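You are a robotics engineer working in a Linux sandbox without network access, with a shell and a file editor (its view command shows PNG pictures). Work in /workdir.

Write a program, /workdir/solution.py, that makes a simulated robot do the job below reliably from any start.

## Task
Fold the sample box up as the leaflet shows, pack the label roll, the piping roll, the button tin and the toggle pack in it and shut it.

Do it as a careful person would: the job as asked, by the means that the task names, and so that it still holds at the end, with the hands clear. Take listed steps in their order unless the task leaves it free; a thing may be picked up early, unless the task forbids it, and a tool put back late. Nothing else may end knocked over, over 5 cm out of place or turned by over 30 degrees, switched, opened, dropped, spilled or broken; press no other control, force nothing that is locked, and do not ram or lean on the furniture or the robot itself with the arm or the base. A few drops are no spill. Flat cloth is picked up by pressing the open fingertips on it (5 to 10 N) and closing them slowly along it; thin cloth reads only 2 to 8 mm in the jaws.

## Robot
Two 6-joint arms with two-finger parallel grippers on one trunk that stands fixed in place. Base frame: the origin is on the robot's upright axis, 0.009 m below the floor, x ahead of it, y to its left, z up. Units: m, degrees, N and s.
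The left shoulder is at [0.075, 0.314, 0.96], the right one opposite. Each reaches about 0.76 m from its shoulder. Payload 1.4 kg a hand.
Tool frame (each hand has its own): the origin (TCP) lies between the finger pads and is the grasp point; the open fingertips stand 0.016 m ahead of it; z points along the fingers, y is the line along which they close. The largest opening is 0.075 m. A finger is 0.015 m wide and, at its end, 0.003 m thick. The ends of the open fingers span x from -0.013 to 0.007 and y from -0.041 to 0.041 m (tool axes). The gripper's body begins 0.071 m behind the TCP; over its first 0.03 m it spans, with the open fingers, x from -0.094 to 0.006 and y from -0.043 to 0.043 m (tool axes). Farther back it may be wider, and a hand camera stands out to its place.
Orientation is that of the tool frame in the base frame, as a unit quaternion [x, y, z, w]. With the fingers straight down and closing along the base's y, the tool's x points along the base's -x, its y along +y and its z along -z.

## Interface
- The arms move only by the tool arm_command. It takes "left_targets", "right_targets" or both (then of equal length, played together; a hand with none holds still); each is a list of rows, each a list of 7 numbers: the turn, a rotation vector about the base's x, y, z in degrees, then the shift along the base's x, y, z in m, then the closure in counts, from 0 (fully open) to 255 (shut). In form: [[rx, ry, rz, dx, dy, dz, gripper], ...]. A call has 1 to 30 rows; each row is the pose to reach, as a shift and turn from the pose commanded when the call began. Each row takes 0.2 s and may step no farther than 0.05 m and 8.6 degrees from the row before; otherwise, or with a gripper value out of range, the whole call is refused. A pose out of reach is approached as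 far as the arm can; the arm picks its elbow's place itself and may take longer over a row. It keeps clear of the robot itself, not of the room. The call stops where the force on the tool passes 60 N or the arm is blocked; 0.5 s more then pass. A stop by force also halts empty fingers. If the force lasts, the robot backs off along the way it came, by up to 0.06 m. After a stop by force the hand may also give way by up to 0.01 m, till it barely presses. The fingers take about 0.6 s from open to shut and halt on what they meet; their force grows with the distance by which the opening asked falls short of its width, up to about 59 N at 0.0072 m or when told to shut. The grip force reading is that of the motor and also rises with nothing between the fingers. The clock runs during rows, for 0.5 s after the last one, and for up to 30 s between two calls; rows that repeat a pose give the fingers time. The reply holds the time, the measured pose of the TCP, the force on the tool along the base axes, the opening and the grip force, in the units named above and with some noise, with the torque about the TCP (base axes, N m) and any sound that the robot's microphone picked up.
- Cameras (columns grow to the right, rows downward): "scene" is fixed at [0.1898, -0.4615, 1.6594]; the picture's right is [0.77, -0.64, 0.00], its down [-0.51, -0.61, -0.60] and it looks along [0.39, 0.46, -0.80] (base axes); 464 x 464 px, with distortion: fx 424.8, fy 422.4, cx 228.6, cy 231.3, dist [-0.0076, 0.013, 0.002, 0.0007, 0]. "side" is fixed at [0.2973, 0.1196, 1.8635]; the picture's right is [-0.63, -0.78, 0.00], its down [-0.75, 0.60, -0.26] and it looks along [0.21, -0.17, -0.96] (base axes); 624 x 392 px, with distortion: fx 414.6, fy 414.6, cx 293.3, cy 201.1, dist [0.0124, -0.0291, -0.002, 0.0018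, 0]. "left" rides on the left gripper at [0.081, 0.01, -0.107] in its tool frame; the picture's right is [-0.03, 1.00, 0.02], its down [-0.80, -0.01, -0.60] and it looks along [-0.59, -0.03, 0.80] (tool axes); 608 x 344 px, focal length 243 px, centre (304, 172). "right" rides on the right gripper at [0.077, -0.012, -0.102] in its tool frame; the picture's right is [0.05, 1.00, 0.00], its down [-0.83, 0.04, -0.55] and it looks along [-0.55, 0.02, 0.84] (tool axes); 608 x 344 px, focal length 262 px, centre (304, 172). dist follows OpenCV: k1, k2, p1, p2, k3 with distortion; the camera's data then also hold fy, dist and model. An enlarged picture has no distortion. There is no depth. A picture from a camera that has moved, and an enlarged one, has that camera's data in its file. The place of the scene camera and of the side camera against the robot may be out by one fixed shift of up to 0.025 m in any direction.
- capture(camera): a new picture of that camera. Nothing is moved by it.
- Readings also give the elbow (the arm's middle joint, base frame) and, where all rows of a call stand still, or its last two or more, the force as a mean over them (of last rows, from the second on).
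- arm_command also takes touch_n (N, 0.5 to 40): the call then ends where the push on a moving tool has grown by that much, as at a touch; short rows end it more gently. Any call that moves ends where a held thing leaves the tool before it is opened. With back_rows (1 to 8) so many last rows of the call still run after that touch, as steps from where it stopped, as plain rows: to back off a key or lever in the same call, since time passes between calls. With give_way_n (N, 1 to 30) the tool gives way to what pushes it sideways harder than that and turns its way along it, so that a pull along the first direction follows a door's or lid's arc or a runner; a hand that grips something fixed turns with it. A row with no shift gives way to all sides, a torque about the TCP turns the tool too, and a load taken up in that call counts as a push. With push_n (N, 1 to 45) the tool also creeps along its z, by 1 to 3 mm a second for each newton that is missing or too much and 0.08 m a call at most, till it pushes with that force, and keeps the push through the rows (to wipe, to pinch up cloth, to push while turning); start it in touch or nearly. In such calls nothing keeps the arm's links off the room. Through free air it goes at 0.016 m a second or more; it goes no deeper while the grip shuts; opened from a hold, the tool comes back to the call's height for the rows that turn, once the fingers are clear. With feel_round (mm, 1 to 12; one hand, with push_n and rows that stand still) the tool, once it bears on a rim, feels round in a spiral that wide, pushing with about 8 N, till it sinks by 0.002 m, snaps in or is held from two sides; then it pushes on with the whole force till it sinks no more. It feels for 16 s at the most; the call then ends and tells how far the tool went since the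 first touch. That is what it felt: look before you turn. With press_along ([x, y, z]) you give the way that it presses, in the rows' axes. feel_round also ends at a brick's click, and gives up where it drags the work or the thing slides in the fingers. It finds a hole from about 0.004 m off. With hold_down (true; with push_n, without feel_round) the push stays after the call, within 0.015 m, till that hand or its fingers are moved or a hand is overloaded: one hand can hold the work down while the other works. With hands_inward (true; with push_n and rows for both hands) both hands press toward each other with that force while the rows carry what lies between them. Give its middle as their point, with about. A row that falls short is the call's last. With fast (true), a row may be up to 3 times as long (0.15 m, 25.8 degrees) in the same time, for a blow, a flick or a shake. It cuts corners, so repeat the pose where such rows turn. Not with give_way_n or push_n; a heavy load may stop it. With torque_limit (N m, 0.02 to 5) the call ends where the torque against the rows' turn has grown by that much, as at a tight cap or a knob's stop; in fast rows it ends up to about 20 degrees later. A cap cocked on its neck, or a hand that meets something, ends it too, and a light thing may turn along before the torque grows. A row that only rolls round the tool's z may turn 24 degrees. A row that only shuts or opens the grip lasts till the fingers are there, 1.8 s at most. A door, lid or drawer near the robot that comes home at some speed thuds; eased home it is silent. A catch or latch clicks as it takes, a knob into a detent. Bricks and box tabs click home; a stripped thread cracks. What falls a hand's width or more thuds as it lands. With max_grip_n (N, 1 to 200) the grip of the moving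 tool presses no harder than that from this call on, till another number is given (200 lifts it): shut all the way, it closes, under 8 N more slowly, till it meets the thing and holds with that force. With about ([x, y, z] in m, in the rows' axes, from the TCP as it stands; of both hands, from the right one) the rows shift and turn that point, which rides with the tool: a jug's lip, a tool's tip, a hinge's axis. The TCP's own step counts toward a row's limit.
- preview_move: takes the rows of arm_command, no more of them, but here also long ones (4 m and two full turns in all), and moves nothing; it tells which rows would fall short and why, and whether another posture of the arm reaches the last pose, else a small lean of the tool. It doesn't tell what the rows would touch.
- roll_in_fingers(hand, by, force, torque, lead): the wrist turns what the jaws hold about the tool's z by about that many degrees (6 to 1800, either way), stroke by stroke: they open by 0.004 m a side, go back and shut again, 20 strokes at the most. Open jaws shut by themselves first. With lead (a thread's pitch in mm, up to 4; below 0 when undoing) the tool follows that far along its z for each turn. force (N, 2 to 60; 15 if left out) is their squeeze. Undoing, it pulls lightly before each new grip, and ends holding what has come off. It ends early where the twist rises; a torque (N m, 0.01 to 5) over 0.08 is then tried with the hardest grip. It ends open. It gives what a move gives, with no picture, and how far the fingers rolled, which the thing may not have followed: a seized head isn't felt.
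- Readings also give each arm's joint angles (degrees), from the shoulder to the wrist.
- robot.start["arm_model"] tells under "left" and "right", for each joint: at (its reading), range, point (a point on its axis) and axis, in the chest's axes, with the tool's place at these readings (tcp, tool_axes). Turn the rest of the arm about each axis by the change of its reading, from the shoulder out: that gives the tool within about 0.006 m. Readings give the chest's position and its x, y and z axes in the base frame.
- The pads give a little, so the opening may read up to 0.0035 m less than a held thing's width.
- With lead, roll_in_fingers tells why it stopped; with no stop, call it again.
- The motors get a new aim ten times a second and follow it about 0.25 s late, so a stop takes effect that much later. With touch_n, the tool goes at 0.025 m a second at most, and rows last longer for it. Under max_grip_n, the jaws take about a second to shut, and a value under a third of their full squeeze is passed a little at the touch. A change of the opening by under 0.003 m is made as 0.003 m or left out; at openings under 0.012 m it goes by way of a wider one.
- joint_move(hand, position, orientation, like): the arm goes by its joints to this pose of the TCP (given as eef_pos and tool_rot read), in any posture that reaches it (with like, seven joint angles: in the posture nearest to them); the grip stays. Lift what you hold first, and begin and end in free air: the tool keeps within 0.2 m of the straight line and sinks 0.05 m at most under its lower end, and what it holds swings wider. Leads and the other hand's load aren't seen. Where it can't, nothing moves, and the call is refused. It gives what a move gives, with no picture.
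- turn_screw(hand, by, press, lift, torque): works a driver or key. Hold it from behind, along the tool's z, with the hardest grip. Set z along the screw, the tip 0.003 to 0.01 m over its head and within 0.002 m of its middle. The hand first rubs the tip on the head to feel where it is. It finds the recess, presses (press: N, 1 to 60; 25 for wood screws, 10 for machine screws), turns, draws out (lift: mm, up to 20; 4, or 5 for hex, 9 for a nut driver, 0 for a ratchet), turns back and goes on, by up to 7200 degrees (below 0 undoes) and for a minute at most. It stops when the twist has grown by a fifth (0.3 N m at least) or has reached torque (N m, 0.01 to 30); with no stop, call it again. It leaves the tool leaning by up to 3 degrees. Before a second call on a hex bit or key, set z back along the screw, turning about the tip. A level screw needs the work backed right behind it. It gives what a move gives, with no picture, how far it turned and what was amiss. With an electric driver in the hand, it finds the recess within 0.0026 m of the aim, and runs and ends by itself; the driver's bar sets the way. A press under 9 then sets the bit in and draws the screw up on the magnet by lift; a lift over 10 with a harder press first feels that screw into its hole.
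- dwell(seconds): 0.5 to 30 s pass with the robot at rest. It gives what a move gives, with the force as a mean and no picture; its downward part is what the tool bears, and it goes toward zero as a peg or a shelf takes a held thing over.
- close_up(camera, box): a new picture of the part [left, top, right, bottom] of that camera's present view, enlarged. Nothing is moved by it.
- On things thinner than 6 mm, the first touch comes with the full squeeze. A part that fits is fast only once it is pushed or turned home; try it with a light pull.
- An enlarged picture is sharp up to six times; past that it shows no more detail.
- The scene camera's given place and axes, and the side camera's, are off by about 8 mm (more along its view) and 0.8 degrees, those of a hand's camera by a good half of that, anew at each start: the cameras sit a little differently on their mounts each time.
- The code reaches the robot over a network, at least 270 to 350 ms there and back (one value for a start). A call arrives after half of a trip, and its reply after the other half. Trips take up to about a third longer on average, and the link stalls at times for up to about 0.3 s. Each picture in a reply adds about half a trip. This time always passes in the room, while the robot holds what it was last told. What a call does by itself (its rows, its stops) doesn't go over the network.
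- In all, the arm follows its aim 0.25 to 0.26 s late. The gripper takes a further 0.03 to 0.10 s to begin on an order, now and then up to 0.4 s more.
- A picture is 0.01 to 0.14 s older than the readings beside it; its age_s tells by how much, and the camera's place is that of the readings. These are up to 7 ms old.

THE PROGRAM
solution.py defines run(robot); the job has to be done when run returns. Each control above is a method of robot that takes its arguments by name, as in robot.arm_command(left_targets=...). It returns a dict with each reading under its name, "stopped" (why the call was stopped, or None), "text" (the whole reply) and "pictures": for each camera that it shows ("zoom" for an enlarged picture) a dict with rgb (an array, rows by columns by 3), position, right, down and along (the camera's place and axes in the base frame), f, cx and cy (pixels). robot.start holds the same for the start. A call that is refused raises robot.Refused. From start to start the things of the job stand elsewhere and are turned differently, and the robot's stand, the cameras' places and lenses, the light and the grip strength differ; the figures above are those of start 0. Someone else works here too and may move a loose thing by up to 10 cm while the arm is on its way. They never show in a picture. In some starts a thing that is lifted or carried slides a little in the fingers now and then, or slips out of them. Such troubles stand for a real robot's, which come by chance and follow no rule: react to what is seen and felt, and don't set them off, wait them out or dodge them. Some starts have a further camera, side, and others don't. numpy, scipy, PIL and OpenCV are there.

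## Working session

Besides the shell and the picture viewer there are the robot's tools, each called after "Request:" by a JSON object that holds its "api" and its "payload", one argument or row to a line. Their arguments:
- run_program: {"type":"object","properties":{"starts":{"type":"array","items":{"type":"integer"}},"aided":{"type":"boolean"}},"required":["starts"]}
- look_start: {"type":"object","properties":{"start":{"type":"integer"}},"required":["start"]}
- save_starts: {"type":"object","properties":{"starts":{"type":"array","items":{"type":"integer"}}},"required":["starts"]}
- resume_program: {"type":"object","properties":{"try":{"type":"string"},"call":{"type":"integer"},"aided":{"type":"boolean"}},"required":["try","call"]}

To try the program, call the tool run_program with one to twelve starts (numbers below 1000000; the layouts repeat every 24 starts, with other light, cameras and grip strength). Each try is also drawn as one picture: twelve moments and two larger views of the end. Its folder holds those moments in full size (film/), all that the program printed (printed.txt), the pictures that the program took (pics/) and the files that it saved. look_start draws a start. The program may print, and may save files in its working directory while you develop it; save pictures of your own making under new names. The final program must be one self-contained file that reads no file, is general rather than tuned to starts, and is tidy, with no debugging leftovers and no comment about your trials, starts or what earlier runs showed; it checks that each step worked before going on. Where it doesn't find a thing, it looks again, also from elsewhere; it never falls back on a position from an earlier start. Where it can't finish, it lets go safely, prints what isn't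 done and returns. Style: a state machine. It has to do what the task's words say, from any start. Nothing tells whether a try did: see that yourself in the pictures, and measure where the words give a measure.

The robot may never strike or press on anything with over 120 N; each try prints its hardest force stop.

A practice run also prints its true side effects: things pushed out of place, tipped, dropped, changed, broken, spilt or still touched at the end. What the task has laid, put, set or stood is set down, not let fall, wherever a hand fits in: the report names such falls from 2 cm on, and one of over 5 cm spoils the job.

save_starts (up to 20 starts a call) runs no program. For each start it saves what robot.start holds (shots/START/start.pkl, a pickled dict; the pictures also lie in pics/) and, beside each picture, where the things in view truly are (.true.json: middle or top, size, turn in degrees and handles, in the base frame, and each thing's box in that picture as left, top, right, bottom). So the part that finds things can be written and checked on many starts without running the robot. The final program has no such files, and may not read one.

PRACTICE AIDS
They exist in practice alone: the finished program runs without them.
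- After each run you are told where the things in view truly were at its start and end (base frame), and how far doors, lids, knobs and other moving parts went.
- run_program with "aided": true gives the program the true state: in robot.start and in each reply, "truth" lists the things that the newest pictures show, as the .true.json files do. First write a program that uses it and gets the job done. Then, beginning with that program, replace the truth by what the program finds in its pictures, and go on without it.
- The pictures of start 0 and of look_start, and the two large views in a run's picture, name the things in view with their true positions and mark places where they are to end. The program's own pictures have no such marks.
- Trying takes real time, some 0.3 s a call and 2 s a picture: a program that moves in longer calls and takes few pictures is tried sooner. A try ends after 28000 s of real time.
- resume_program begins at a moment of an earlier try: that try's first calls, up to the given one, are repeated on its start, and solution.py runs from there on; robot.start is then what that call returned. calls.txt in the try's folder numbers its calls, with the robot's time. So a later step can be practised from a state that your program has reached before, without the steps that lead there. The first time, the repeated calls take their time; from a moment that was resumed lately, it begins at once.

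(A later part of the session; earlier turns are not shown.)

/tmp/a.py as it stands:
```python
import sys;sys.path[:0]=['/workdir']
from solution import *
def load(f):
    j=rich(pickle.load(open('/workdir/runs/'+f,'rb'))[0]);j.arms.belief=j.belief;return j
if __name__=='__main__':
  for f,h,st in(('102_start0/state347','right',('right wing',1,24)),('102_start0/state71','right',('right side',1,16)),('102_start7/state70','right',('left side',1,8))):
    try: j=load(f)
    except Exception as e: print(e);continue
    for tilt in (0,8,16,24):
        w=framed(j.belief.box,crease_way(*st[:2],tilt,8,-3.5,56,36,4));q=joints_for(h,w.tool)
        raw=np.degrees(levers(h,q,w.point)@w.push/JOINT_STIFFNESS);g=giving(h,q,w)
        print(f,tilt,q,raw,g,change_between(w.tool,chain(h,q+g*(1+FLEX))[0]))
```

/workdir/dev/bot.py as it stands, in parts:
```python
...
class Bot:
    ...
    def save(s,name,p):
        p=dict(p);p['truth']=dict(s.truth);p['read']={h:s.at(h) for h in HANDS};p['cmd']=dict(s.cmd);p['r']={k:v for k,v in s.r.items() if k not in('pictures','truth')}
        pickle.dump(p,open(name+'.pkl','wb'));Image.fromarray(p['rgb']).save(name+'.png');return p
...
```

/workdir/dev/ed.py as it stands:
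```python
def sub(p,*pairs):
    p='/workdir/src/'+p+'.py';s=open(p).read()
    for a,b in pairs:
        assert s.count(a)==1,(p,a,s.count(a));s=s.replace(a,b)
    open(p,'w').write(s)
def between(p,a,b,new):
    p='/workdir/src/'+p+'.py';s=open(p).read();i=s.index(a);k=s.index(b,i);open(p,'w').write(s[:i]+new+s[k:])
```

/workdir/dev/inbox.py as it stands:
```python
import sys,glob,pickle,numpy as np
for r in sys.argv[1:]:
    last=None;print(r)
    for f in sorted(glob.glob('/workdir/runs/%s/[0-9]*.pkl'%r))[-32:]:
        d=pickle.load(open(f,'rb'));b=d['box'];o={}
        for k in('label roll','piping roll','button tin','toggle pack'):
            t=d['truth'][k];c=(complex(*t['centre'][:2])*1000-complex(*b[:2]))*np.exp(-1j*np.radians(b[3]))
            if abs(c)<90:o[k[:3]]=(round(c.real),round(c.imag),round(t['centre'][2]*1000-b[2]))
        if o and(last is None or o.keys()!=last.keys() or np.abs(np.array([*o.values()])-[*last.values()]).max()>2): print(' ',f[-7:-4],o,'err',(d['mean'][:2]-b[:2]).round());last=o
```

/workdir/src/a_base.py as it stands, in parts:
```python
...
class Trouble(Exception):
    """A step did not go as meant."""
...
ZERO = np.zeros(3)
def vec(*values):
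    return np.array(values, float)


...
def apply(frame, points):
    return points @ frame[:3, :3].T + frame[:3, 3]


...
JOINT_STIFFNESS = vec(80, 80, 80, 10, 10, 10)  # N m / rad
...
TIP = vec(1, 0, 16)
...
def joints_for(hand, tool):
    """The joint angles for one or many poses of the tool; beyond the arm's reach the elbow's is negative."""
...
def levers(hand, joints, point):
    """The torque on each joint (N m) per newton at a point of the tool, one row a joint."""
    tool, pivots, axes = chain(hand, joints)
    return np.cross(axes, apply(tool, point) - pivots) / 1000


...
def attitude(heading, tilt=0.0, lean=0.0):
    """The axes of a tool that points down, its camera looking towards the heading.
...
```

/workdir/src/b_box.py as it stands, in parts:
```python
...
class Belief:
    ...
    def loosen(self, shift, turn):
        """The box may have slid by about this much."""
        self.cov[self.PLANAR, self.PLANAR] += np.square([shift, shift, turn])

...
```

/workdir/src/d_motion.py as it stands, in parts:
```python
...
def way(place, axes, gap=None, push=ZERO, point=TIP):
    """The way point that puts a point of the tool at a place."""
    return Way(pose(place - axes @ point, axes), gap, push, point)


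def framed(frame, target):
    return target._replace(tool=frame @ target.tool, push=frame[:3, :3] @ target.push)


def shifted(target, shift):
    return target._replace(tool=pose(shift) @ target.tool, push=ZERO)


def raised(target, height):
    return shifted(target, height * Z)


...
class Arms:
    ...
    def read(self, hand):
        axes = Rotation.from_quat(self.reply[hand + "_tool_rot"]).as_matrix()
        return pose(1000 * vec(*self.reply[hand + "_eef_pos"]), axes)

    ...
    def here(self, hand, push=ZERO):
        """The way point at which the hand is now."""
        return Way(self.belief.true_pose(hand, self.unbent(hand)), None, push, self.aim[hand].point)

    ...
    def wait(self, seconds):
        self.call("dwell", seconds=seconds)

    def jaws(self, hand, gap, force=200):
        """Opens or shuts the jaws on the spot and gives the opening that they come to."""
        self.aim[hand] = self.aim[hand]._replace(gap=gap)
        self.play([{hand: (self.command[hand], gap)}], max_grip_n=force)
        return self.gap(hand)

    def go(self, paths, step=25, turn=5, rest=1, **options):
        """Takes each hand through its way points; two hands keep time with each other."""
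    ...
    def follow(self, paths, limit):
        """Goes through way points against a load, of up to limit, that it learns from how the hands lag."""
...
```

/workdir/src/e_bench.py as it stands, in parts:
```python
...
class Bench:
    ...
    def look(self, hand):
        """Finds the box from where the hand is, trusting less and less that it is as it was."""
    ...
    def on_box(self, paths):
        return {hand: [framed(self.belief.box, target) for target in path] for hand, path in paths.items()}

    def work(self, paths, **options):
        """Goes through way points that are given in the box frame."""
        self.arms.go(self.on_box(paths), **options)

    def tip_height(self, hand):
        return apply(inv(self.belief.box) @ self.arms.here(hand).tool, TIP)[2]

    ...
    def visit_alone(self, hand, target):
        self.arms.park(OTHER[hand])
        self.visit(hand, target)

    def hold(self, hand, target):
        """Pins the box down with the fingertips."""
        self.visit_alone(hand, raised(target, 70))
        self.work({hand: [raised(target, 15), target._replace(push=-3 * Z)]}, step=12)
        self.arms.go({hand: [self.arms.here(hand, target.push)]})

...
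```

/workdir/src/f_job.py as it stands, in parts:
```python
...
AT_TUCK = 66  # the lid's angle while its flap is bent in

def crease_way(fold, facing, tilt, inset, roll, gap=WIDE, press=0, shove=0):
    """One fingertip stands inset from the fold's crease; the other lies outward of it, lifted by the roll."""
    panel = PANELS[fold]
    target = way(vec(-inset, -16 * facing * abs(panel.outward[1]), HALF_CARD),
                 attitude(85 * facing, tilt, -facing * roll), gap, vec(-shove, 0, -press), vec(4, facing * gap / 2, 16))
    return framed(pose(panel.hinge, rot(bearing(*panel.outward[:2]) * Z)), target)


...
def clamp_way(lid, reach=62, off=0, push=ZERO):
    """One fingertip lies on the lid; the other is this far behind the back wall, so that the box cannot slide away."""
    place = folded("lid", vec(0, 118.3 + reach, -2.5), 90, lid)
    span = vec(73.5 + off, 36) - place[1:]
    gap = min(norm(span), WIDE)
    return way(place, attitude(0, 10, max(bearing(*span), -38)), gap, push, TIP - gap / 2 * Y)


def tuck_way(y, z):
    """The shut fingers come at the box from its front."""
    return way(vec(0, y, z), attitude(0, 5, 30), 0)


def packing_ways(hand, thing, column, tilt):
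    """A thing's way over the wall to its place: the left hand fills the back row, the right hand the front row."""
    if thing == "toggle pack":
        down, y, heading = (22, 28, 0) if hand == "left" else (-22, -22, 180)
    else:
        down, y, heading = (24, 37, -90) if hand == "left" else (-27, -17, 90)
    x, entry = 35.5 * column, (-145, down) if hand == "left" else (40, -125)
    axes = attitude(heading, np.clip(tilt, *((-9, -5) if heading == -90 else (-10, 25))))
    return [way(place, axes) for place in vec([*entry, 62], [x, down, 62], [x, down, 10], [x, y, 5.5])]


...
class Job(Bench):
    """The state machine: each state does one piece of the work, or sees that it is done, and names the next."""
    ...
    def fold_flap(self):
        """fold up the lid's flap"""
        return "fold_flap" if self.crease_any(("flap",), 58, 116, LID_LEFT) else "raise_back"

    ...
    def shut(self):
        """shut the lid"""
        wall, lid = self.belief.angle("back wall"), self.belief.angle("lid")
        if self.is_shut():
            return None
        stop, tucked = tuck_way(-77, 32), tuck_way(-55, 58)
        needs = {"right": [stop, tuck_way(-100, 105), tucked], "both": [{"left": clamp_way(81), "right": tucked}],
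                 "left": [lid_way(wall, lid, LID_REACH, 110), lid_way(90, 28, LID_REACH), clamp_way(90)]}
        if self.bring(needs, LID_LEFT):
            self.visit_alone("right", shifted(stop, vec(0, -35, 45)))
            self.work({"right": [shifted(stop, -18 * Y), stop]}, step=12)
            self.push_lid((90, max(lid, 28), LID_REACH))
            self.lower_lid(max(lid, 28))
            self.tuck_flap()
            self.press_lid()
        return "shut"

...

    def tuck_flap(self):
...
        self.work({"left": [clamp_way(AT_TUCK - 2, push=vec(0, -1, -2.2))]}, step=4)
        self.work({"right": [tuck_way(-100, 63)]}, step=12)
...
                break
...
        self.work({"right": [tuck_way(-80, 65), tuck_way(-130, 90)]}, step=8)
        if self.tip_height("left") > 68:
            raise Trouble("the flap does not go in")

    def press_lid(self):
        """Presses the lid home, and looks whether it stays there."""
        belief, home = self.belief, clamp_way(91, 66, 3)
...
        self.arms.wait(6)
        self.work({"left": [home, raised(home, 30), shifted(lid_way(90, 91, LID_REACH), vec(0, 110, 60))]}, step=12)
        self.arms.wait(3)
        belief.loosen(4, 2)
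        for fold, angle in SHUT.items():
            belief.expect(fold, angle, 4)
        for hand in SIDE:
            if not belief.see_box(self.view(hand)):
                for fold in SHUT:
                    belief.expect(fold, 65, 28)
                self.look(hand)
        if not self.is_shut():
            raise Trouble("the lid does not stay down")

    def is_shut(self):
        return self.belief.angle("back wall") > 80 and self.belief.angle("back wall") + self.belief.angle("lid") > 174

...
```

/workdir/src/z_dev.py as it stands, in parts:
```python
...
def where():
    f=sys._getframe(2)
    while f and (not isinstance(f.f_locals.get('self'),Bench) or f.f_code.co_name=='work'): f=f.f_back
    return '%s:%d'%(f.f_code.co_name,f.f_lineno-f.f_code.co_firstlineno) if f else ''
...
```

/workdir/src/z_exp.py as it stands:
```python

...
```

```bash
cd /workdir && python3 - <<'E'
import sys;sys.path[:0]=['dev']
from ed import *
s=open('src/f_job.py').read()
a=s.index('TUCKING = ');b=s.index('\n\n\ndef crease_way')
s=s[:a-1]+s[b:]
a=s.index('    def tuck_flap');b=s.index('        self.arms.wait(6)')
s=s[:a]+'''    def tuck_flap(self):
        """Presses the lid down, harder by degrees, while the other hand bends its flap in behind the front wall."""
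        self.work({"left": [clamp_way(AT_TUCK - 2, push=vec(0, -1, -2.2))]}, step=4)
        self.work({"right": [tuck_way(-100, 63)]}, step=12)
        bending = [tuck_way(y, 63) for y in (-88, -78, -70, -64, -60)]
        self.arms.follow(self.on_box({"left": [clamp_way(AT_TUCK - 1)] * len(bending), "right": bending}), 9)
        for press in range(3, 12):
            lid = min(81, np.interp(self.tip_height("left"), [49, 81], [90, 60]) + 5)
            guide = tuck_way(np.interp(lid, [68, 81], [-60, -63]), np.interp(lid, [68, 76], [60, 56]))
            self.work({"left": [clamp_way(lid, push=vec(0, -1.5, -press))], "right": [guide._replace(push=vec(0, 1.5, 1))]})
            if self.tip_height("left") < 64:
                break
        self.arms.go({"left": [self.arms.here("left", -3.5 * Z)]}, rest=3)
        self.work({"right": [tuck_way(-80, 65), tuck_way(-130, 90)]}, step=8)
        if self.tip_height("left") > 68:
            raise Trouble("the flap does not go in")

    def press_lid(self):
        """Presses the lid home, and looks whether it stays there."""
        belief, home = self.belief, clamp_way(91, 66, 3)
        self.work({"left": [home._replace(push=-4 * Z), home._replace(push=-13 * Z)]}, step=3)
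'''+s[b:]
open('src/f_job.py','w').write(s)
sub('f_job',('else (-24, -20, 90)','else (-27, -17, 90)'),('("flap",), 64, 125','("flap",), 58, 116'))
open('src/z_exp.py','w').write('''
def nudge(self):
    w=way(vec(37,-30,22),attitude(90,4),0,-3*Z)
    self.hold('right',w);self.work({'right':[shifted(w,14*Y)._replace(push=vec(0,1.5,-3))]},step=4);self.work({'right':[raised(w,70)]});self.look('right');return 'shut'
Job.nudge=nudge
''')
E
./build "resume='103_start1/state513',ticks=3,fails=0,state='nudge'"
```

```text
(no output)
```

Request:
{"api": "resume_program", "payload": {
  "try": "103_start1",
  "call": 513,
  "aided": true
}}

```text
start 1: the program ran to its end; ended at 1451 s after 0 calls; force stops 0; side effects: none; picture: runs/105_start1/film.png
truly, at the start (base frame, m): sample box middle [0.499, 0.02, 0.744], turned 130.0 degrees; label roll middle [0.508, -0.382, 0.753]; sample box inside top [0.498, 0.019, 0.746], turned 130.0 degrees; piping roll middle [0.294, 0.119, 0.752]; button tin middle [0.308, -0.298, 0.753], turned -124.0 degrees; toggle pack middle [0.474, 0.223, 0.753], turned 146.0 degrees; sample box lid flap middle [0.292, -0.154, 0.744], turned to 0.0 degrees (shut 90.0, open 0.0); sample box left lid wing middle [0.42, -0.177, 0.744], turned to 0.0 degrees (shut 90.0, open 0.0); sample box lid middle [0.358, -0.099, 0.744], turned to 0.0 degrees (shut 90.0, open 0.0); sample box right back ear middle [0.356, 0.043, 0.744], turned to 0.0 degrees (shut 90.0, open 0.0); sample box right lid wing middle [0.291, -0.025, 0.744], turned to 0.0 degrees (shut 90.0, open 0.0); sample box left back ear middle [0.498, -0.125, 0.744], turned to 0.0 degrees (shut 90.0, open 0.0); sample box back wall middle [0.427, -0.041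, 0.744], turned to -0.0 degrees (shut 90.0, open 0.0); sample box right side middle [0.428, 0.104, 0.744], turned to 0.0 degrees (shut 90.0, open 0.0); sample box right front ear middle [0.503, 0.167, 0.744], turned to -0.0 degrees (shut 90.0, open 0.0); sample box left side middle [0.57, -0.064, 0.744], turned to 0.0 degrees (shut 90.0, open 0.0)
truly, at the end (base frame, m): sample box middle [0.401, -0.05, 0.744], turned -1.0 degrees; label roll middle [0.367, -0.076, 0.756]; sample box inside top [0.401, -0.049, 0.746], turned -1.0 degrees; piping roll middle [0.43, -0.025, 0.755]; button tin middle [0.438, -0.085, 0.756], turned -35.0 degrees; toggle pack middle [0.366, -0.027, 0.756], turned 179.0 degrees; sample box right side middle [0.488, -0.052, 0.768], turned to 90.4 degrees (shut 90.0, open 0.0); sample box wall top middle [0.4, -0.119, 0.792], turned to 86.0 degrees (shut 90.0, open 0.0); sample box inner wall middle [0.4, -0.115, 0.769], turned to 93.1 degrees (shut 90.0, open 0.0); sample box front wall middle [0.4, -0.122, 0.768], turned to 89.4 degrees (shut 90.0, open 0.0); sample box right back ear middle [0.463, 0.016, 0.768], turned to 90.4 degrees (shut 90.0, open 0.0); sample box right lid wing middle [0.484, 0.083, 0.842], turned to 96.1 degrees (shut 90.0, open 0.0); sample box back wall middle [0.403, 0.038, 0.761], turned to 43.7 degrees (shut 90.0, open 0.0); sample box left side middle [0.315, -0.049, 0.768], turned to 89.9 degrees (shut 90.0, open 0.0); sample box left back ear middle [0.343, 0.019, 0.768], turned to 90.4 degrees (shut 90.0, open 0.0); sample box lid middle [0.405, 0.097, 0.829], turned to 8.0 degrees (shut 90.0, open 0.0)
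truly, parts that move: sample box lid flap turns from 90 (shut) to 0 (open) degrees: 0 at the start, 0 to 0 on the way, 0 at the end; sample box left lid wing turns from 90 (shut) to 0 (open) degrees: 0 at the start, 0 to 0 on the way, 0 at the end; sample box lid turns from 90 (shut) to 0 (open) degrees: 0 at the start, 0 to 8 on the way, 8 at the end; sample box right back ear turns from 90 (shut) to 0 (open) degrees: 0 at the start, 0 to 90.4 on the way, 90.4 at the end; sample box right lid wing turns from 90 (shut) to 0 (open) degrees: 0 at the start, 0 to 96.1 on the way, 96.1 at the end; sample box left back ear turns from 90 (shut) to 0 (open) degrees: 0 at the start, 0 to 90.4 on the way, 90.4 at the end; sample box back wall turns from 90 (shut) to 0 (open) degrees: -0 at the start, -0 to 43.7 on the way, 43.7 at the end; sample box right side turns from 90 (shut) to 0 (open) degrees: 0 at the start, 0 to 90.4 on the way, 90.4 at the end
```

```bash
cd /workdir; python3 dev/inbox.py 105_start1; grep "tuck_flap\|press_lid\|TROUBLE\|==" runs/105_start1/log.txt | tr -s ' ' | cut -c1-140 | head -30
```

```text
105_start1
== nudge 513 t1450
```

```bash
cd /workdir && tail -12 runs/105_start1/log.txt | cut -c1-160; grep -n "AT_TUCK = " -A4 src/f_job.py
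```

```text
  File "solution.py", line 1063, in visit_alone
    self.arms.park(OTHER[hand])
    ~~~~~~~~~~~~~~^^^^^^^^^^^^^
  File "solution.py", line 932, in park
    if norm(change_between(self.here(hand).tool, spot.tool)) > 25:
                           ~~~~~~~~~^^^^^^
  File "solution.py", line 813, in here
    return Way(self.belief.true_pose(hand, self.unbent(hand)), None, push, self.aim[hand].point)
               ~~~~~~~~~~~~~~~~~~~~~^^^^^^^^^^^^^^^^^^^^^^^^^
  File "solution.py", line 453, in true_pose
    return nudge(read, error_modes(hand, read) @ self.mean[self.arm[hand]])
TypeError: nudge() takes 1 positional argument but 2 were given
12:AT_TUCK = 66  # the lid's angle while its flap is bent in
13-
14-
15-def crease_way(fold, facing, tilt, inset, roll, gap=WIDE, press=0, shove=0):
16-    """One fingertip stands inset from the fold's crease; the other lies outward of it, lifted by the roll."""
```

```bash
cd /workdir && sed -i 's/nudge/xshove/g' src/z_exp.py && ./build "resume='103_start1/state513',ticks=3,fails=0,state='xshove'"
```

```text
(no output)
```

Request:
{"api": "resume_program", "payload": {
  "try": "103_start1",
  "call": 513,
  "aided": true
}}

```text
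start 1: the program ran to its end; ended at 1544 s after 48 calls; force stops 0; side effects: none; picture: runs/106_start1/film.png
truly, at the start (base frame, m): sample box middle [0.499, 0.02, 0.744], turned 130.0 degrees; label roll middle [0.508, -0.382, 0.753]; sample box inside top [0.498, 0.019, 0.746], turned 130.0 degrees; piping roll middle [0.294, 0.119, 0.752]; button tin middle [0.308, -0.298, 0.753], turned -124.0 degrees; toggle pack middle [0.474, 0.223, 0.753], turned 146.0 degrees; sample box lid flap middle [0.292, -0.154, 0.744], turned to 0.0 degrees (shut 90.0, open 0.0); sample box left lid wing middle [0.42, -0.177, 0.744], turned to 0.0 degrees (shut 90.0, open 0.0); sample box lid middle [0.358, -0.099, 0.744], turned to 0.0 degrees (shut 90.0, open 0.0); sample box right back ear middle [0.356, 0.043, 0.744], turned to 0.0 degrees (shut 90.0, open 0.0); sample box right lid wing middle [0.291, -0.025, 0.744], turned to 0.0 degrees (shut 90.0, open 0.0); sample box left back ear middle [0.498, -0.125, 0.744], turned to 0.0 degrees (shut 90.0, open 0.0); sample box back wall middle [0.427, -0.041, 0.744], turned to -0.0 degrees (shut 90.0, open 0.0); sample box right side middle [0.428, 0.104, 0.744], turned to 0.0 degrees (shut 90.0, open 0.0); sample box right front ear middle [0.503, 0.167, 0.744], turned to -0.0 degrees (shut 90.0, open 0.0); sample box left side middle [0.57, -0.064, 0.744], turned to 0.0 degrees (shut 90.0, open 0.0)
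truly, at the end (base frame, m): sample box middle [0.404, -0.064, 0.744], turned 1.0 degrees; label roll middle [0.37, -0.09, 0.756]; sample box inside top [0.404, -0.062, 0.746], turned 1.0 degrees; piping roll middle [0.431, -0.037, 0.755]; button tin middle [0.442, -0.097, 0.756], turned -34.0 degrees; toggle pack middle [0.367, -0.042, 0.756], turned -179.0 degrees; sample box lid middle [0.403, 0.021, 0.846], turned to 52.1 degrees (shut 90.0, open 0.0); sample box wall top middle [0.405, -0.132, 0.792], turned to 86.0 degrees (shut 90.0, open 0.0); sample box front wall middle [0.405, -0.136, 0.768], turned to 89.4 degrees (shut 90.0, open 0.0); sample box lid flap middle [0.403, -0.01, 0.922], turned to 36.4 degrees (shut 90.0, open 0.0); sample box inner wall middle [0.405, -0.128, 0.769], turned to 93.1 degrees (shut 90.0, open 0.0); sample box left lid wing middle [0.322, 0.002, 0.845], turned to 92.9 degrees (shut 90.0, open 0.0); sample box right lid wing middle [0.483, 0.004, 0.845], turned to 96.1 degrees (shut 90.0, open 0.0); sample box back wall middle [0.403, 0.022, 0.763], turned to 52.0 degrees (shut 90.0, open 0.0); sample box left back ear middle [0.343, 0.005, 0.768], turned to 88.4 degrees (shut 90.0, open 0.0); sample box right back ear middle [0.463, 0.006, 0.768], turned to 88.7 degrees (shut 90.0, open 0.0)
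truly, parts that move: sample box lid flap turns from 90 (shut) to 0 (open) degrees: 0 at the start, 0 to 118.7 on the way, 36.4 at the end; sample box left lid wing turns from 90 (shut) to 0 (open) degrees: 0 at the start, 0 to 93 on the way, 92.9 at the end; sample box lid turns from 90 (shut) to 0 (open) degrees: 0 at the start, 0 to 87.3 on the way, 52.1 at the end; sample box right back ear turns from 90 (shut) to 0 (open) degrees: 0 at the start, 0 to 90.4 on the way, 88.7 at the end; sample box right lid wing turns from 90 (shut) to 0 (open) degrees: 0 at the start, 0 to 96.1 on the way, 96.1 at the end; sample box left back ear turns from 90 (shut) to 0 (open) degrees: 0 at the start, 0 to 90.4 on the way, 88.4 at the end; sample box back wall turns from 90 (shut) to 0 (open) degrees: -0 at the start, -0 to 90.6 on the way, 52 at the end; sample box right side turns from 90 (shut) to 0 (open) degrees: 0 at the start, 0 to 90.4 on the way, 90.4 at the end
```

```bash
cd /workdir; python3 dev/inbox.py 106_start1; grep "tuck_flap\|press_lid\|TROUBLE\|==\|Error" runs/106_start1/log.txt | tr -s ' ' | cut -c1-140 | head -30
```

```text
106_start1
  515 {'lab': (-34, -26, 12), 'pip': (28, 26, 11), 'but': (37, -34, 12), 'tog': (-36, 23, 12)} err [-8.  0.]
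== xshove 513 t1450
== shut 520 t1462
544 tuck_flap:2 l[ 1 18 74] g69/0 F[ 0 -1 -2] | l=66
545 tuck_flap:3 r[ 1 -100 63] g0/39 | 
546 tuck_flap:5 l[-1 16 74] g69/0 F[ 0 -1 -2] r[ -1 -88 62] g0/39 | 
547 tuck_flap:5 l[ 0 17 74] g69/0 F[ 0 0 -1] r[ -1 -79 64] g0/39 | 
548 tuck_flap:5 l[-1 17 75] g69/0 F[ 0 0 -1] r[ -1 -72 61] g0/39 | f=82
549 tuck_flap:5 l[-1 18 74] g69/0 F[ 0 -1 -1] r[ -1 -67 62] g0/39 F[0 1 0] | f=90 l=64
550 tuck_flap:5 l[-1 17 75] g69/0 F[ 0 -1 -1] r[ -1 -63 59] g0/39 F[0 1 0] | f=97
551 tuck_flap:9 l[ 3 1 72] g66/1 F[ 0 -2 -3] r[ 1 -65 54] g0/39 F[0 2 1] | f=119 l=65 box[406 -61 744 0 0]
552 tuck_flap:12 l[ 4 1 74] g66/0 F[ 0 0 -4] | 
553 tuck_flap:13 r[ 0 -132 89] g0/39 | f=65
554 press_lid:3 l[ 1 0 54] g72/2 F[ 0 0 -13] | f=25 l=86 box[404 -60 744 0 0]
555 press_lid:4 | f=15
556 press_lid:5 | bw=52 f=36 lbe=88 l=52 rbe=89 box[404 -64 744 1 0]
557 press_lid:6 | 
TROUBLE the lid does not stay down
```

```bash
cd /workdir && cat > /tmp/b.py <<'E'
import sys;sys.path[:0]=['/tmp']
from a import *
j=load('103_start1/state513');print(JOINT_STIFFNESS)
for h,w in(('left',clamp_way(66)),('right',tuck_way(-60,63))):
    w=framed(j.belief.box,w);q=joints_for(h,w.tool);A=levers(h,q,w.point);print(h,q);print(1000*A.T@(A/JOINT_STIFFNESS[:,None]));print((A*1000*np.radians(vec(.3,.7,.62,.6,.55,.5))[:,None]).T)
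E
python3 /tmp/b.py; M=8 ./rg 106 1 514 521
```

```text
[80. 80. 80. 10. 10. 10.]
left [ 30.   34.9 106.6  11.6  66.9  37.5]
[[ 7.4 -0.1  2.1]
 [-0.1  4.  -3.1]
 [ 2.1 -3.1  5.4]]
[[-1.7 -1.5 -3.4 -1.8  1.2  0.3]
 [-1.7  0.9  1.9  1.1  0.9 -0.3]
 [ 0.  -5.3 -3.1 -0.9 -1.   0.3]]
right [ 15.   29.7 110.3  25.5  63.   21. ]
[[7.9 0.2 1.4]
 [0.2 4.1 2. ]
 [1.4 2.  3.1]]
[[-1.  -1.8 -4.  -2.3  0.6  0. ]
 [ 1.7 -0.5 -1.1 -0.6 -1.4  0.3]
 [ 0.  -4.3 -2.4 -0.2 -0.9  0.2]]
515 SEE r q0.94 m[0 0 0] e[-8 1 1 0] rbe+5
516 hold:3 r[33 -32 22] g0/39 F[0 0 -3]
517 hold:4 r[32 -32 22] g0/39 F[0 0 -3]
518 xshove:2 r[34 -18 22] g0/39 F[0 2 -3] | box[402 -40 744 1 0]
520 MISS r q0.34 m[0 0 0] e[-9 -10 1 -2] rbe+5
520 SEE r q0.94 m[-2 -12 0] e[-8 0 1 0] rbe+5
520 BRING True [395. -39. 1.] r[37,35,40] l[25,49,37] all 26 crowd 0
```

```bash
cd /workdir && python3 - <<'E'
import sys;sys.path[:0]=['dev']
from ed import *
sub('e_bench',('''    def tip_height(self, hand):
        return apply(inv(self.belief.box) @ self.arms.here(hand).tool, TIP)[2]''','''    def tip_height(self, hand, point=TIP):
        return apply(inv(self.belief.box) @ self.arms.here(hand).tool, point)[2]'''))
sub('f_job',('np.interp(self.tip_height("left"), [49','np.interp(self.lid_height(), [49'),('self.tip_height("left") < 64','self.lid_height() < 64'),('self.tip_height("left") > 68','self.lid_height() > 68'),
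('''    def is_shut(self):''','''    def lid_height(self):
        """The height of the fingertip that lies on the lid."""
        return self.tip_height("left", self.arms.aim["left"].point)

    def is_shut(self):'''))
open('src/z_exp.py','w').write('''
def xshove(self):
    w=way(vec(37,-32,6),attitude(90,4),62)
    self.visit_alone('right',raised(w,70));self.work({'right':[w]},step=8);self.arms.jaws('right',0,7);w=w._replace(gap=None)
    self.work({'right':[raised(w,5),shifted(w,vec(0,12,5)),shifted(w,12*Y)]},step=4);self.arms.jaws('right',62);self.work({'right':[shifted(w,vec(0,12,80))]});self.belief.loosen(5,2);self.look('right');return 'shut'
Job.xshove=xshove
''')
E
cat > sl <<'E'
#!/bin/sh
# ./sl run_startN : the log of shutting
cd /workdir; python3 dev/inbox.py $1 | tail -1; grep "tuck_flap\|press_lid\|TROUBLE\|Error" runs/$1/log.txt | tr -s ' ' | sed 's/\[ /[/g;s/ g[0-9]*\/[0-9]*//g' | cut -c1-130 | head -${M:-30}
E
chmod +x sl; ./build "resume='103_start1/state513',ticks=3,fails=0,state='xshove'"
```

```text
(no output)
```

Request:
{"api": "resume_program", "payload": {
  "try": "103_start1",
  "call": 513,
  "aided": true
}}

```text
start 1: the program ran to its end; ended at 1537 s after 49 calls; force stops 0; side effects: trim box lid is still touched; picture: runs/107_start1/film.png
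truly, at the start (base frame, m): sample box middle [0.499, 0.02, 0.744], turned 130.0 degrees; label roll middle [0.508, -0.382, 0.753]; sample box inside top [0.498, 0.019, 0.746], turned 130.0 degrees; piping roll middle [0.294, 0.119, 0.752]; button tin middle [0.308, -0.298, 0.753], turned -124.0 degrees; toggle pack middle [0.474, 0.223, 0.753], turned 146.0 degrees; sample box lid flap middle [0.292, -0.154, 0.744], turned to 0.0 degrees (shut 90.0, open 0.0); sample box left lid wing middle [0.42, -0.177, 0.744], turned to 0.0 degrees (shut 90.0, open 0.0); sample box lid middle [0.358, -0.099, 0.744], turned to 0.0 degrees (shut 90.0, open 0.0); sample box right back ear middle [0.356, 0.043, 0.744], turned to 0.0 degrees (shut 90.0, open 0.0); sample box right lid wing middle [0.291, -0.025, 0.744], turned to 0.0 degrees (shut 90.0, open 0.0); sample box left back ear middle [0.498, -0.125, 0.744], turned to 0.0 degrees (shut 90.0, open 0.0); sample box back wall middle [0.427, -0.041, 0.744], turned to -0.0 degrees (shut 90.0, open 0.0); sample box right side middle [0.428, 0.104, 0.744], turned to 0.0 degrees (shut 90.0, open 0.0); sample box right front ear middle [0.503, 0.167, 0.744], turned to -0.0 degrees (shut 90.0, open 0.0); sample box left side middle [0.57, -0.064, 0.744], turned to 0.0 degrees (shut 90.0, open 0.0)
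truly, at the end (base frame, m): sample box middle [0.4, -0.058, 0.744], turned 0.0 degrees; label roll middle [0.366, -0.084, 0.756]; sample box inside top [0.4, -0.056, 0.746], turned 0.0 degrees; piping roll middle [0.428, -0.031, 0.755]; button tin middle [0.439, -0.082, 0.756], turned -32.0 degrees; toggle pack middle [0.363, -0.035, 0.756], turned -180.0 degrees; sample box back wall middle [0.4, 0.014, 0.768], turned to 90.2 degrees (shut 90.0, open 0.0); sample box lid middle [0.4, -0.048, 0.817], turned to 66.6 degrees (shut 90.0, open 0.0); sample box lid flap middle [0.4, -0.121, 0.829], turned to 71.4 degrees (shut 90.0, open 0.0); sample box right back ear middle [0.46, 0.011, 0.768], turned to 90.4 degrees (shut 90.0, open 0.0); sample box wall top middle [0.4, -0.126, 0.792], turned to 86.0 degrees (shut 90.0, open 0.0); sample box right lid wing middle [0.48, -0.057, 0.802], turned to 96.1 degrees (shut 90.0, open 0.0); sample box front wall middle [0.4, -0.129, 0.768], turned to 89.4 degrees (shut 90.0, open 0.0); sample box inner wall middle [0.4, -0.122, 0.769], turned to 93.1 degrees (shut 90.0, open 0.0); sample box right side middle [0.486, -0.057, 0.768], turned to 90.4 degrees (shut 90.0, open 0.0); sample box left side middle [0.313, -0.058, 0.768], turned to 89.9 degrees (shut 90.0, open 0.0)
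truly, parts that move: sample box lid flap turns from 90 (shut) to 0 (open) degrees: 0 at the start, 0 to 104.4 on the way, 71.4 at the end; sample box left lid wing turns from 90 (shut) to 0 (open) degrees: 0 at the start, 0 to 93 on the way, 93 at the end; sample box lid turns from 90 (shut) to 0 (open) degrees: 0 at the start, 0 to 67.2 on the way, 66.6 at the end; sample box right back ear turns from 90 (shut) to 0 (open) degrees: 0 at the start, 0 to 90.4 on the way, 90.4 at the end; sample box right lid wing turns from 90 (shut) to 0 (open) degrees: 0 at the start, 0 to 96.1 on the way, 96.1 at the end; sample box left back ear turns from 90 (shut) to 0 (open) degrees: 0 at the start, 0 to 90.4 on the way, 90.4 at the end; sample box back wall turns from 90 (shut) to 0 (open) degrees: -0 at the start, -0 to 90.6 on the way, 90.2 at the end; sample box right side turns from 90 (shut) to 0 (open) degrees: 0 at the start, 0 to 90.4 on the way, 90.4 at the end
```

```bash
cd /workdir; ./sl 107_start1
```

```text
  544 {'lab': (-34, -26, 12), 'pip': (27, 27, 11), 'but': (38, -26, 12), 'tog': (-37, 22, 12)} err [-7.  4.]
545 tuck_flap:2 l[1 18 73] F[0 -1 -2] | l=67 box[399 -53 744 1 0]
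546 tuck_flap:3 r[1 -102 62] | 
547 tuck_flap:5 l[-1 17 74] F[0 -1 -2] r[0 -87 63] | 
548 tuck_flap:5 l[0 17 74] F[0 -1 -1] r[-1 -79 63] F[0 0 0] | 
549 tuck_flap:5 l[0 17 75] F[0 0 -1] r[0 -73 62] | f=79 l=65
550 tuck_flap:5 l[0 17 74] F[0 0 -1] r[-1 -68 60] F[0 1 0] | f=88
551 tuck_flap:5 l[0 17 76] F[0 0 -1] r[-1 -62 61] F[0 1 0] | f=98 l=63
552 tuck_flap:9 l[1 13 75] F[0 -1 -3] r[0 -61 59] F[0 1 1] | f=104 box[400 -58 744 0 0]
553 tuck_flap:9 l[1 13 74] F[0 -1 -4] r[0 -62 58] F[0 1 1] | 
554 tuck_flap:9 l[1 13 74] F[0 -1 -5] r[1 -62 58] F[0 1 1] | 
555 tuck_flap:9 l[1 13 74] F[0 -1 -6] r[0 -62 58] F[0 1 1] | 
556 tuck_flap:9 l[1 13 74] F[0 -1 -7] r[0 -62 58] F[0 1 1] | 
557 tuck_flap:9 l[1 13 74] F[0 -1 -8] r[0 -62 58] F[0 1 1] | 
558 tuck_flap:9 l[1 13 74] F[0 -1 -9] r[0 -62 57] F[0 1 1] | 
559 tuck_flap:9 l[2 13 74] F[0 -1 -10] r[0 -63 57] F[0 1 1] | l=65
560 tuck_flap:9 l[1 12 73] F[0 -1 -11] r[0 -64 55] F[0 1 1] | l=66
561 tuck_flap:12 l[3 13 74] F[0 0 -4] | 
562 tuck_flap:13 r[-1 -132 89] | f=71
TROUBLE the flap does not go in
```

```bash
cd /workdir; cat > /tmp/b.py <<'E'
import sys;sys.path[:0]=['/tmp']
from a import *
d=pickle.load(open('/workdir/runs/103_start1/536.pkl','rb'));p=d['p'];T=inv(d['tool']);g=p['rgb'].astype(int).sum(-1)
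for v in (152,160,170,180,195,210,230,250,270,290):
    us=np.where(g[v,150:296]<190)[0]+150;u=us.min()
    r=T[:3,:3]@(vec(*p['along'])+vec(*p['right'])*(u-p['cx'])/p['f']+vec(*p['down'])*(v-p['cy'])/p['f']);o=apply(T,1000*vec(*p['position']))
    print(v,u,*[(o+r*(x-o[0])/r[0])[1:] for x in (6,-10,-25)])
E
python3 /tmp/b.py; python3 - <<'E'
from PIL import Image
a=Image.open('/workdir/runs/103_start8/574.png').crop((380,0,608,260)).resize((684,780),Image.LANCZOS);a.save('/workdir/v/a.png')
E
```

```text
152 258 [-21.7   9.5] [-24.  33.] [-26.1  55.1]
160 263 [-18.5   3.5] [-20.2  25.7] [-21.7  46.6]
170 284 [-8.3 -2.2] [-7.8 18.9] [-7.3 38.7]
180 280 [-9.6 -9.7] [-9.3  9.9] [-9.1 28.2]
195 267 [-14.1 -20.2] [-14.8  -2.8] [-15.4  13.5]
210 255 [-17.6 -29.2] [-19.  -13.7] [-20.4   0.8]
230 238 [-22.  -39.6] [-24.3 -26.2] [-26.5 -13.7]
250 221 [-25.7 -48.4] [-28.8 -36.9] [-31.7 -26. ]
270 210 [-27.2 -55.8] [-30.6 -45.8] [-33.8 -36.4]
290 203 [-27.4 -62.2] [-30.9 -53.4] [-34.1 -45.3]
```

View /workdir/v/a.png

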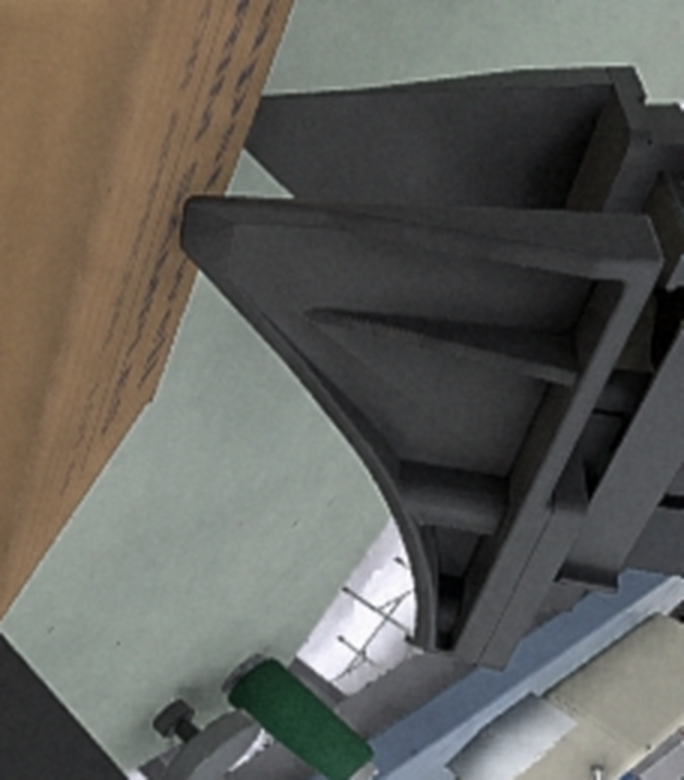

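```bash
cd /workdir && python3 - <<'E'
import sys;sys.path[:0]=['dev']
from ed import *
sub('f_job',('''def tuck_way(y, z):''','''def tuck_way(y, z, lean=30, push=ZERO):'''),('attitude(0, 5, 30), 0)','attitude(0, 5, lean), 0, push)'),
('''[tuck_way(-100, 63)]}, step=12)
        bending = [tuck_way(y, 63) for y in (-88, -78, -70, -64, -60)]''','''[tuck_way(-100, 65, 14)]}, step=12)
        bending = [tuck_way(y, z, 14) for y, z in ((-88, 65), (-78, 63), (-70, 61), (-65, 59), (-61, 58))]'''),
('clamp_way(AT_TUCK - 1)] * len','clamp_way(AT_TUCK)] * len'),
('range(3, 12)','range(4, 14)'),
('''            guide = tuck_way(np.interp(lid, [68, 81], [-60, -63]), np.interp(lid, [68, 76], [60, 56]))
            self.work({"left": [clamp_way(lid, push=vec(0, -1.5, -press))], "right": [guide._replace(push=vec(0, 1.5, 1))]})
''','''            self.work({"left": [clamp_way(lid, push=vec(0, -1.5, -press))],
                       "right": [tuck_way(-62, 56, np.interp(lid, [72, 81], [14, 27]), vec(0, 1.5, 1))]})
'''),
('stop, tucked = tuck_way(-77, 32), tuck_way(-55, 58)','stop, tucked = tuck_way(-77, 32), tuck_way(-55, 58, 14)'))
E
./build "resume='103_start1/state513',ticks=3,fails=0,state='xshove'"
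```

```text
(no output)
```

Request:
{"api": "resume_program", "payload": {
  "try": "103_start1",
  "call": 513,
  "aided": true
}}

```text
start 1: the program ran to its end; ended at 1565 s after 58 calls; force stops 0; side effects: none; picture: runs/108_start1/film.png
truly, at the start (base frame, m): sample box middle [0.499, 0.02, 0.744], turned 130.0 degrees; label roll middle [0.508, -0.382, 0.753]; sample box inside top [0.498, 0.019, 0.746], turned 130.0 degrees; piping roll middle [0.294, 0.119, 0.752]; button tin middle [0.308, -0.298, 0.753], turned -124.0 degrees; toggle pack middle [0.474, 0.223, 0.753], turned 146.0 degrees; sample box lid flap middle [0.292, -0.154, 0.744], turned to 0.0 degrees (shut 90.0, open 0.0); sample box left lid wing middle [0.42, -0.177, 0.744], turned to 0.0 degrees (shut 90.0, open 0.0); sample box lid middle [0.358, -0.099, 0.744], turned to 0.0 degrees (shut 90.0, open 0.0); sample box right back ear middle [0.356, 0.043, 0.744], turned to 0.0 degrees (shut 90.0, open 0.0); sample box right lid wing middle [0.291, -0.025, 0.744], turned to 0.0 degrees (shut 90.0, open 0.0); sample box left back ear middle [0.498, -0.125, 0.744], turned to 0.0 degrees (shut 90.0, open 0.0); sample box back wall middle [0.427, -0.041, 0.744], turned to -0.0 degrees (shut 90.0, open 0.0); sample box right side middle [0.428, 0.104, 0.744], turned to 0.0 degrees (shut 90.0, open 0.0); sample box right front ear middle [0.503, 0.167, 0.744], turned to -0.0 degrees (shut 90.0, open 0.0); sample box left side middle [0.57, -0.064, 0.744], turned to 0.0 degrees (shut 90.0, open 0.0)
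truly, at the end (base frame, m): sample box middle [0.399, -0.059, 0.744], turned 0.0 degrees; label roll middle [0.365, -0.086, 0.756]; sample box inside top [0.399, -0.057, 0.746], turned 0.0 degrees; piping roll middle [0.426, -0.033, 0.755]; button tin middle [0.436, -0.085, 0.756], turned -34.0 degrees; toggle pack middle [0.362, -0.037, 0.756], turned -180.0 degrees; sample box wall top middle [0.399, -0.128, 0.792], turned to 86.0 degrees (shut 90.0, open 0.0); sample box front wall middle [0.399, -0.131, 0.768], turned to 89.4 degrees (shut 90.0, open 0.0); sample box inner wall middle [0.399, -0.124, 0.769], turned to 93.1 degrees (shut 90.0, open 0.0); sample box lid flap middle [0.399, -0.119, 0.771], turned to 86.3 degrees (shut 90.0, open 0.0); sample box left side middle [0.312, -0.059, 0.768], turned to 89.9 degrees (shut 90.0, open 0.0); sample box left lid wing middle [0.318, -0.055, 0.773], turned to 93.0 degrees (shut 90.0, open 0.0); sample box lid middle [0.399, -0.052, 0.791], turned to 93.3 degrees (shut 90.0, open 0.0); sample box right lid wing middle [0.479, -0.055, 0.773], turned to 96.0 degrees (shut 90.0, open 0.0); sample box right side middle [0.485, -0.059, 0.768], turned to 90.4 degrees (shut 90.0, open 0.0); sample box back wall middle [0.399, 0.014, 0.768], turned to 87.4 degrees (shut 90.0, open 0.0)
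truly, parts that move: sample box lid flap turns from 90 (shut) to 0 (open) degrees: 0 at the start, 0 to 110.4 on the way, 86.3 at the end; sample box left lid wing turns from 90 (shut) to 0 (open) degrees: 0 at the start, 0 to 93 on the way, 93 at the end; sample box lid turns from 90 (shut) to 0 (open) degrees: 0 at the start, 0 to 95.3 on the way, 93.3 at the end; sample box right back ear turns from 90 (shut) to 0 (open) degrees: 0 at the start, 0 to 90.4 on the way, 89.4 at the end; sample box right lid wing turns from 90 (shut) to 0 (open) degrees: 0 at the start, 0 to 96.1 on the way, 96 at the end; sample box left back ear turns from 90 (shut) to 0 (open) degrees: 0 at the start, 0 to 90.4 on the way, 89.4 at the end; sample box back wall turns from 90 (shut) to 0 (open) degrees: -0 at the start, -0 to 90.6 on the way, 87.4 at the end; sample box right side turns from 90 (shut) to 0 (open) degrees: 0 at the start, 0 to 90.4 on the way, 90.4 at the end
```

```bash
cd /workdir; grep BRING runs/108_start1/log.txt; ./sl 108_start1
```

```text
521 BRING True [393. -49.  -1.] r[38,37,43] l[25,47,34] all 17 crowd 0
  562 {'lab': (-34, -27, 12), 'pip': (27, 26, 11), 'but': (37, -26, 12), 'tog': (-37, 22, 12)} err [-5.  8.]
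545 tuck_flap:2 l[0 19 73] F[0 -1 -2] | l=66
546 tuck_flap:3 r[-2 -99 64] | 
547 tuck_flap:5 l[-2 16 73] F[0 -1 -2] r[0 -89 65] F[0 0 1] | l=65
548 tuck_flap:5 l[-1 16 74] F[0 -1 -2] r[-1 -80 63] | f=74
549 tuck_flap:5 l[-1 16 74] F[0 -1 -2] r[-1 -75 59] | f=83
550 tuck_flap:5 l[-1 16 74] F[0 -1 -2] r[-1 -70 57] F[0 1 1] | f=92
551 tuck_flap:5 l[-1 16 74] F[0 -1 -2] r[-1 -66 56] F[0 1 1] | f=97 box[401 -56 744 0 0]
552 tuck_flap:8 l[0 12 74] F[0 -2 -4] r[0 -64 55] F[0 2 1] | f=108 box[403 -61 744 -1 0]
553 tuck_flap:8 l[1 12 74] F[0 -2 -5] r[0 -64 55] F[0 2 1] | 
554 tuck_flap:8 l[1 11 71] F[0 -2 -6] r[0 -64 55] F[0 2 1] | f=110 l=66
555 tuck_flap:8 l[-2 16 58] F[0 -2 -7] r[-1 -64 55] F[0 2 1] | bw=88 f=92 l=85 box[400 -54 744 0 0]
556 tuck_flap:12 l[-5 20 50] F[0 0 -4] | f=84 l=95 box[396 -50 744 0 0]
557 tuck_flap:13 r[-1 -131 88] | 
558 press_lid:3 l[-4 9 48] F[0 0 -13] | bw=89 f=86 l=94 box[399 -59 744 0 0]
559 press_lid:4 | 
560 press_lid:5 | bw=87
561 press_lid:6 | 
```

```bash
cd /workdir && python3 - <<'E'
import sys;sys.path[:0]=['dev']
from ed import *
sub('f_job',('(-70, 61), (-65, 59), (-61, 58))','(-70, 61), (-64, 59), (-60, 58))'),
('push=vec(0, -1.5, -press)','push=vec(0, -1, -press)'),('tuck_way(-62, 56,','tuck_way(-58, 56,'),('-3.5 * Z)]}, rest=3','-3 * Z)]}, rest=3'))
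E
./build "resume='103_start1/state513',ticks=3,fails=0,state='xshove'"
```

```text
(no output)
```

Request:
{"api": "resume_program", "payload": {
  "try": "103_start1",
  "call": 513,
  "aided": true
}}

```text
start 1: the program ran to its end; ended at 1564 s after 57 calls; force stops 0; side effects: none; picture: runs/109_start1/film.png
truly, at the start (base frame, m): sample box middle [0.499, 0.02, 0.744], turned 130.0 degrees; label roll middle [0.508, -0.382, 0.753]; sample box inside top [0.498, 0.019, 0.746], turned 130.0 degrees; piping roll middle [0.294, 0.119, 0.752]; button tin middle [0.308, -0.298, 0.753], turned -124.0 degrees; toggle pack middle [0.474, 0.223, 0.753], turned 146.0 degrees; sample box lid flap middle [0.292, -0.154, 0.744], turned to 0.0 degrees (shut 90.0, open 0.0); sample box left lid wing middle [0.42, -0.177, 0.744], turned to 0.0 degrees (shut 90.0, open 0.0); sample box lid middle [0.358, -0.099, 0.744], turned to 0.0 degrees (shut 90.0, open 0.0); sample box right back ear middle [0.356, 0.043, 0.744], turned to 0.0 degrees (shut 90.0, open 0.0); sample box right lid wing middle [0.291, -0.025, 0.744], turned to 0.0 degrees (shut 90.0, open 0.0); sample box left back ear middle [0.498, -0.125, 0.744], turned to 0.0 degrees (shut 90.0, open 0.0); sample box back wall middle [0.427, -0.041, 0.744], turned to -0.0 degrees (shut 90.0, open 0.0); sample box right side middle [0.428, 0.104, 0.744], turned to 0.0 degrees (shut 90.0, open 0.0); sample box right front ear middle [0.503, 0.167, 0.744], turned to -0.0 degrees (shut 90.0, open 0.0); sample box left side middle [0.57, -0.064, 0.744], turned to 0.0 degrees (shut 90.0, open 0.0)
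truly, at the end (base frame, m): sample box middle [0.399, -0.057, 0.744], turned 1.0 degrees; label roll middle [0.366, -0.085, 0.756]; sample box inside top [0.399, -0.055, 0.746], turned 1.0 degrees; piping roll middle [0.426, -0.03, 0.755]; button tin middle [0.438, -0.082, 0.756], turned -31.0 degrees; toggle pack middle [0.362, -0.036, 0.756], turned -178.0 degrees; sample box wall top middle [0.401, -0.125, 0.792], turned to 86.0 degrees (shut 90.0, open 0.0); sample box front wall middle [0.401, -0.129, 0.768], turned to 89.4 degrees (shut 90.0, open 0.0); sample box lid flap middle [0.401, -0.117, 0.777], turned to 88.3 degrees (shut 90.0, open 0.0); sample box left side middle [0.313, -0.059, 0.768], turned to 89.9 degrees (shut 90.0, open 0.0); sample box left lid wing middle [0.318, -0.055, 0.776], turned to 93.0 degrees (shut 90.0, open 0.0); sample box lid middle [0.399, -0.05, 0.793], turned to 90.9 degrees (shut 90.0, open 0.0); sample box back wall middle [0.397, 0.016, 0.768], turned to 87.2 degrees (shut 90.0, open 0.0); sample box right lid wing middle [0.479, -0.051, 0.776], turned to 96.0 degrees (shut 90.0, open 0.0); sample box right side middle [0.485, -0.055, 0.768], turned to 90.4 degrees (shut 90.0, open 0.0); sample box right back ear middle [0.457, 0.013, 0.768], turned to 89.4 degrees (shut 90.0, open 0.0)
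truly, parts that move: sample box lid flap turns from 90 (shut) to 0 (open) degrees: 0 at the start, 0 to 111.4 on the way, 88.3 at the end; sample box left lid wing turns from 90 (shut) to 0 (open) degrees: 0 at the start, 0 to 93 on the way, 93 at the end; sample box lid turns from 90 (shut) to 0 (open) degrees: 0 at the start, 0 to 92.4 on the way, 90.9 at the end; sample box right back ear turns from 90 (shut) to 0 (open) degrees: 0 at the start, 0 to 90.4 on the way, 89.4 at the end; sample box right lid wing turns from 90 (shut) to 0 (open) degrees: 0 at the start, 0 to 96.1 on the way, 96 at the end; sample box left back ear turns from 90 (shut) to 0 (open) degrees: 0 at the start, 0 to 90.4 on the way, 89.4 at the end; sample box back wall turns from 90 (shut) to 0 (open) degrees: -0 at the start, -0 to 90.6 on the way, 87.2 at the end; sample box right side turns from 90 (shut) to 0 (open) degrees: 0 at the start, 0 to 90.4 on the way, 90.4 at the end
```

```bash
cd /workdir; ./sl 109_start1
```

```text
  544 {'lab': (-33, -27, 12), 'pip': (28, 26, 11), 'but': (39, -26, 12), 'tog': (-36, 22, 12)} err [-7.  5.]
545 tuck_flap:2 l[0 19 73] F[0 -1 -2] | l=67 box[399 -55 744 0 0]
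546 tuck_flap:3 r[-2 -99 64] | 
547 tuck_flap:5 l[-2 16 72] F[0 -1 -2] r[1 -89 66] F[0 0 0] | box[398 -57 744 0 0]
548 tuck_flap:5 l[0 17 74] F[0 -1 -1] r[-2 -81 62] | f=73 l=65
549 tuck_flap:5 l[-2 16 74] F[0 -1 -2] r[-3 -75 58] | f=85
550 tuck_flap:5 l[-1 17 75] F[0 -1 -2] r[-2 -67 58] F[0 1 1] | f=96 l=63
551 tuck_flap:5 l[0 16 75] F[0 -2 -2] r[0 -62 57] F[0 1 1] | f=104
552 tuck_flap:8 l[0 15 73] F[0 -1 -4] r[0 -61 54] F[0 2 1] | f=109 box[400 -59 744 1 0]
553 tuck_flap:8 l[0 14 72] F[0 -1 -5] r[0 -60 55] F[0 2 1] | f=111 l=66
554 tuck_flap:8 l[0 14 64] F[0 -1 -6] r[0 -62 54] F[0 2 1] | bw=87 f=108 l=79
555 tuck_flap:12 l[-1 18 60] F[0 0 -3] | f=94 l=84 box[399 -53 744 1 0]
556 tuck_flap:13 r[-2 -132 88] | f=92
557 press_lid:3 l[-2 9 49] F[0 0 -13] | bw=90 l=92 box[399 -56 744 1 0]
558 press_lid:4 | 
559 press_lid:5 | bw=87 f=88
560 press_lid:6 | 
```

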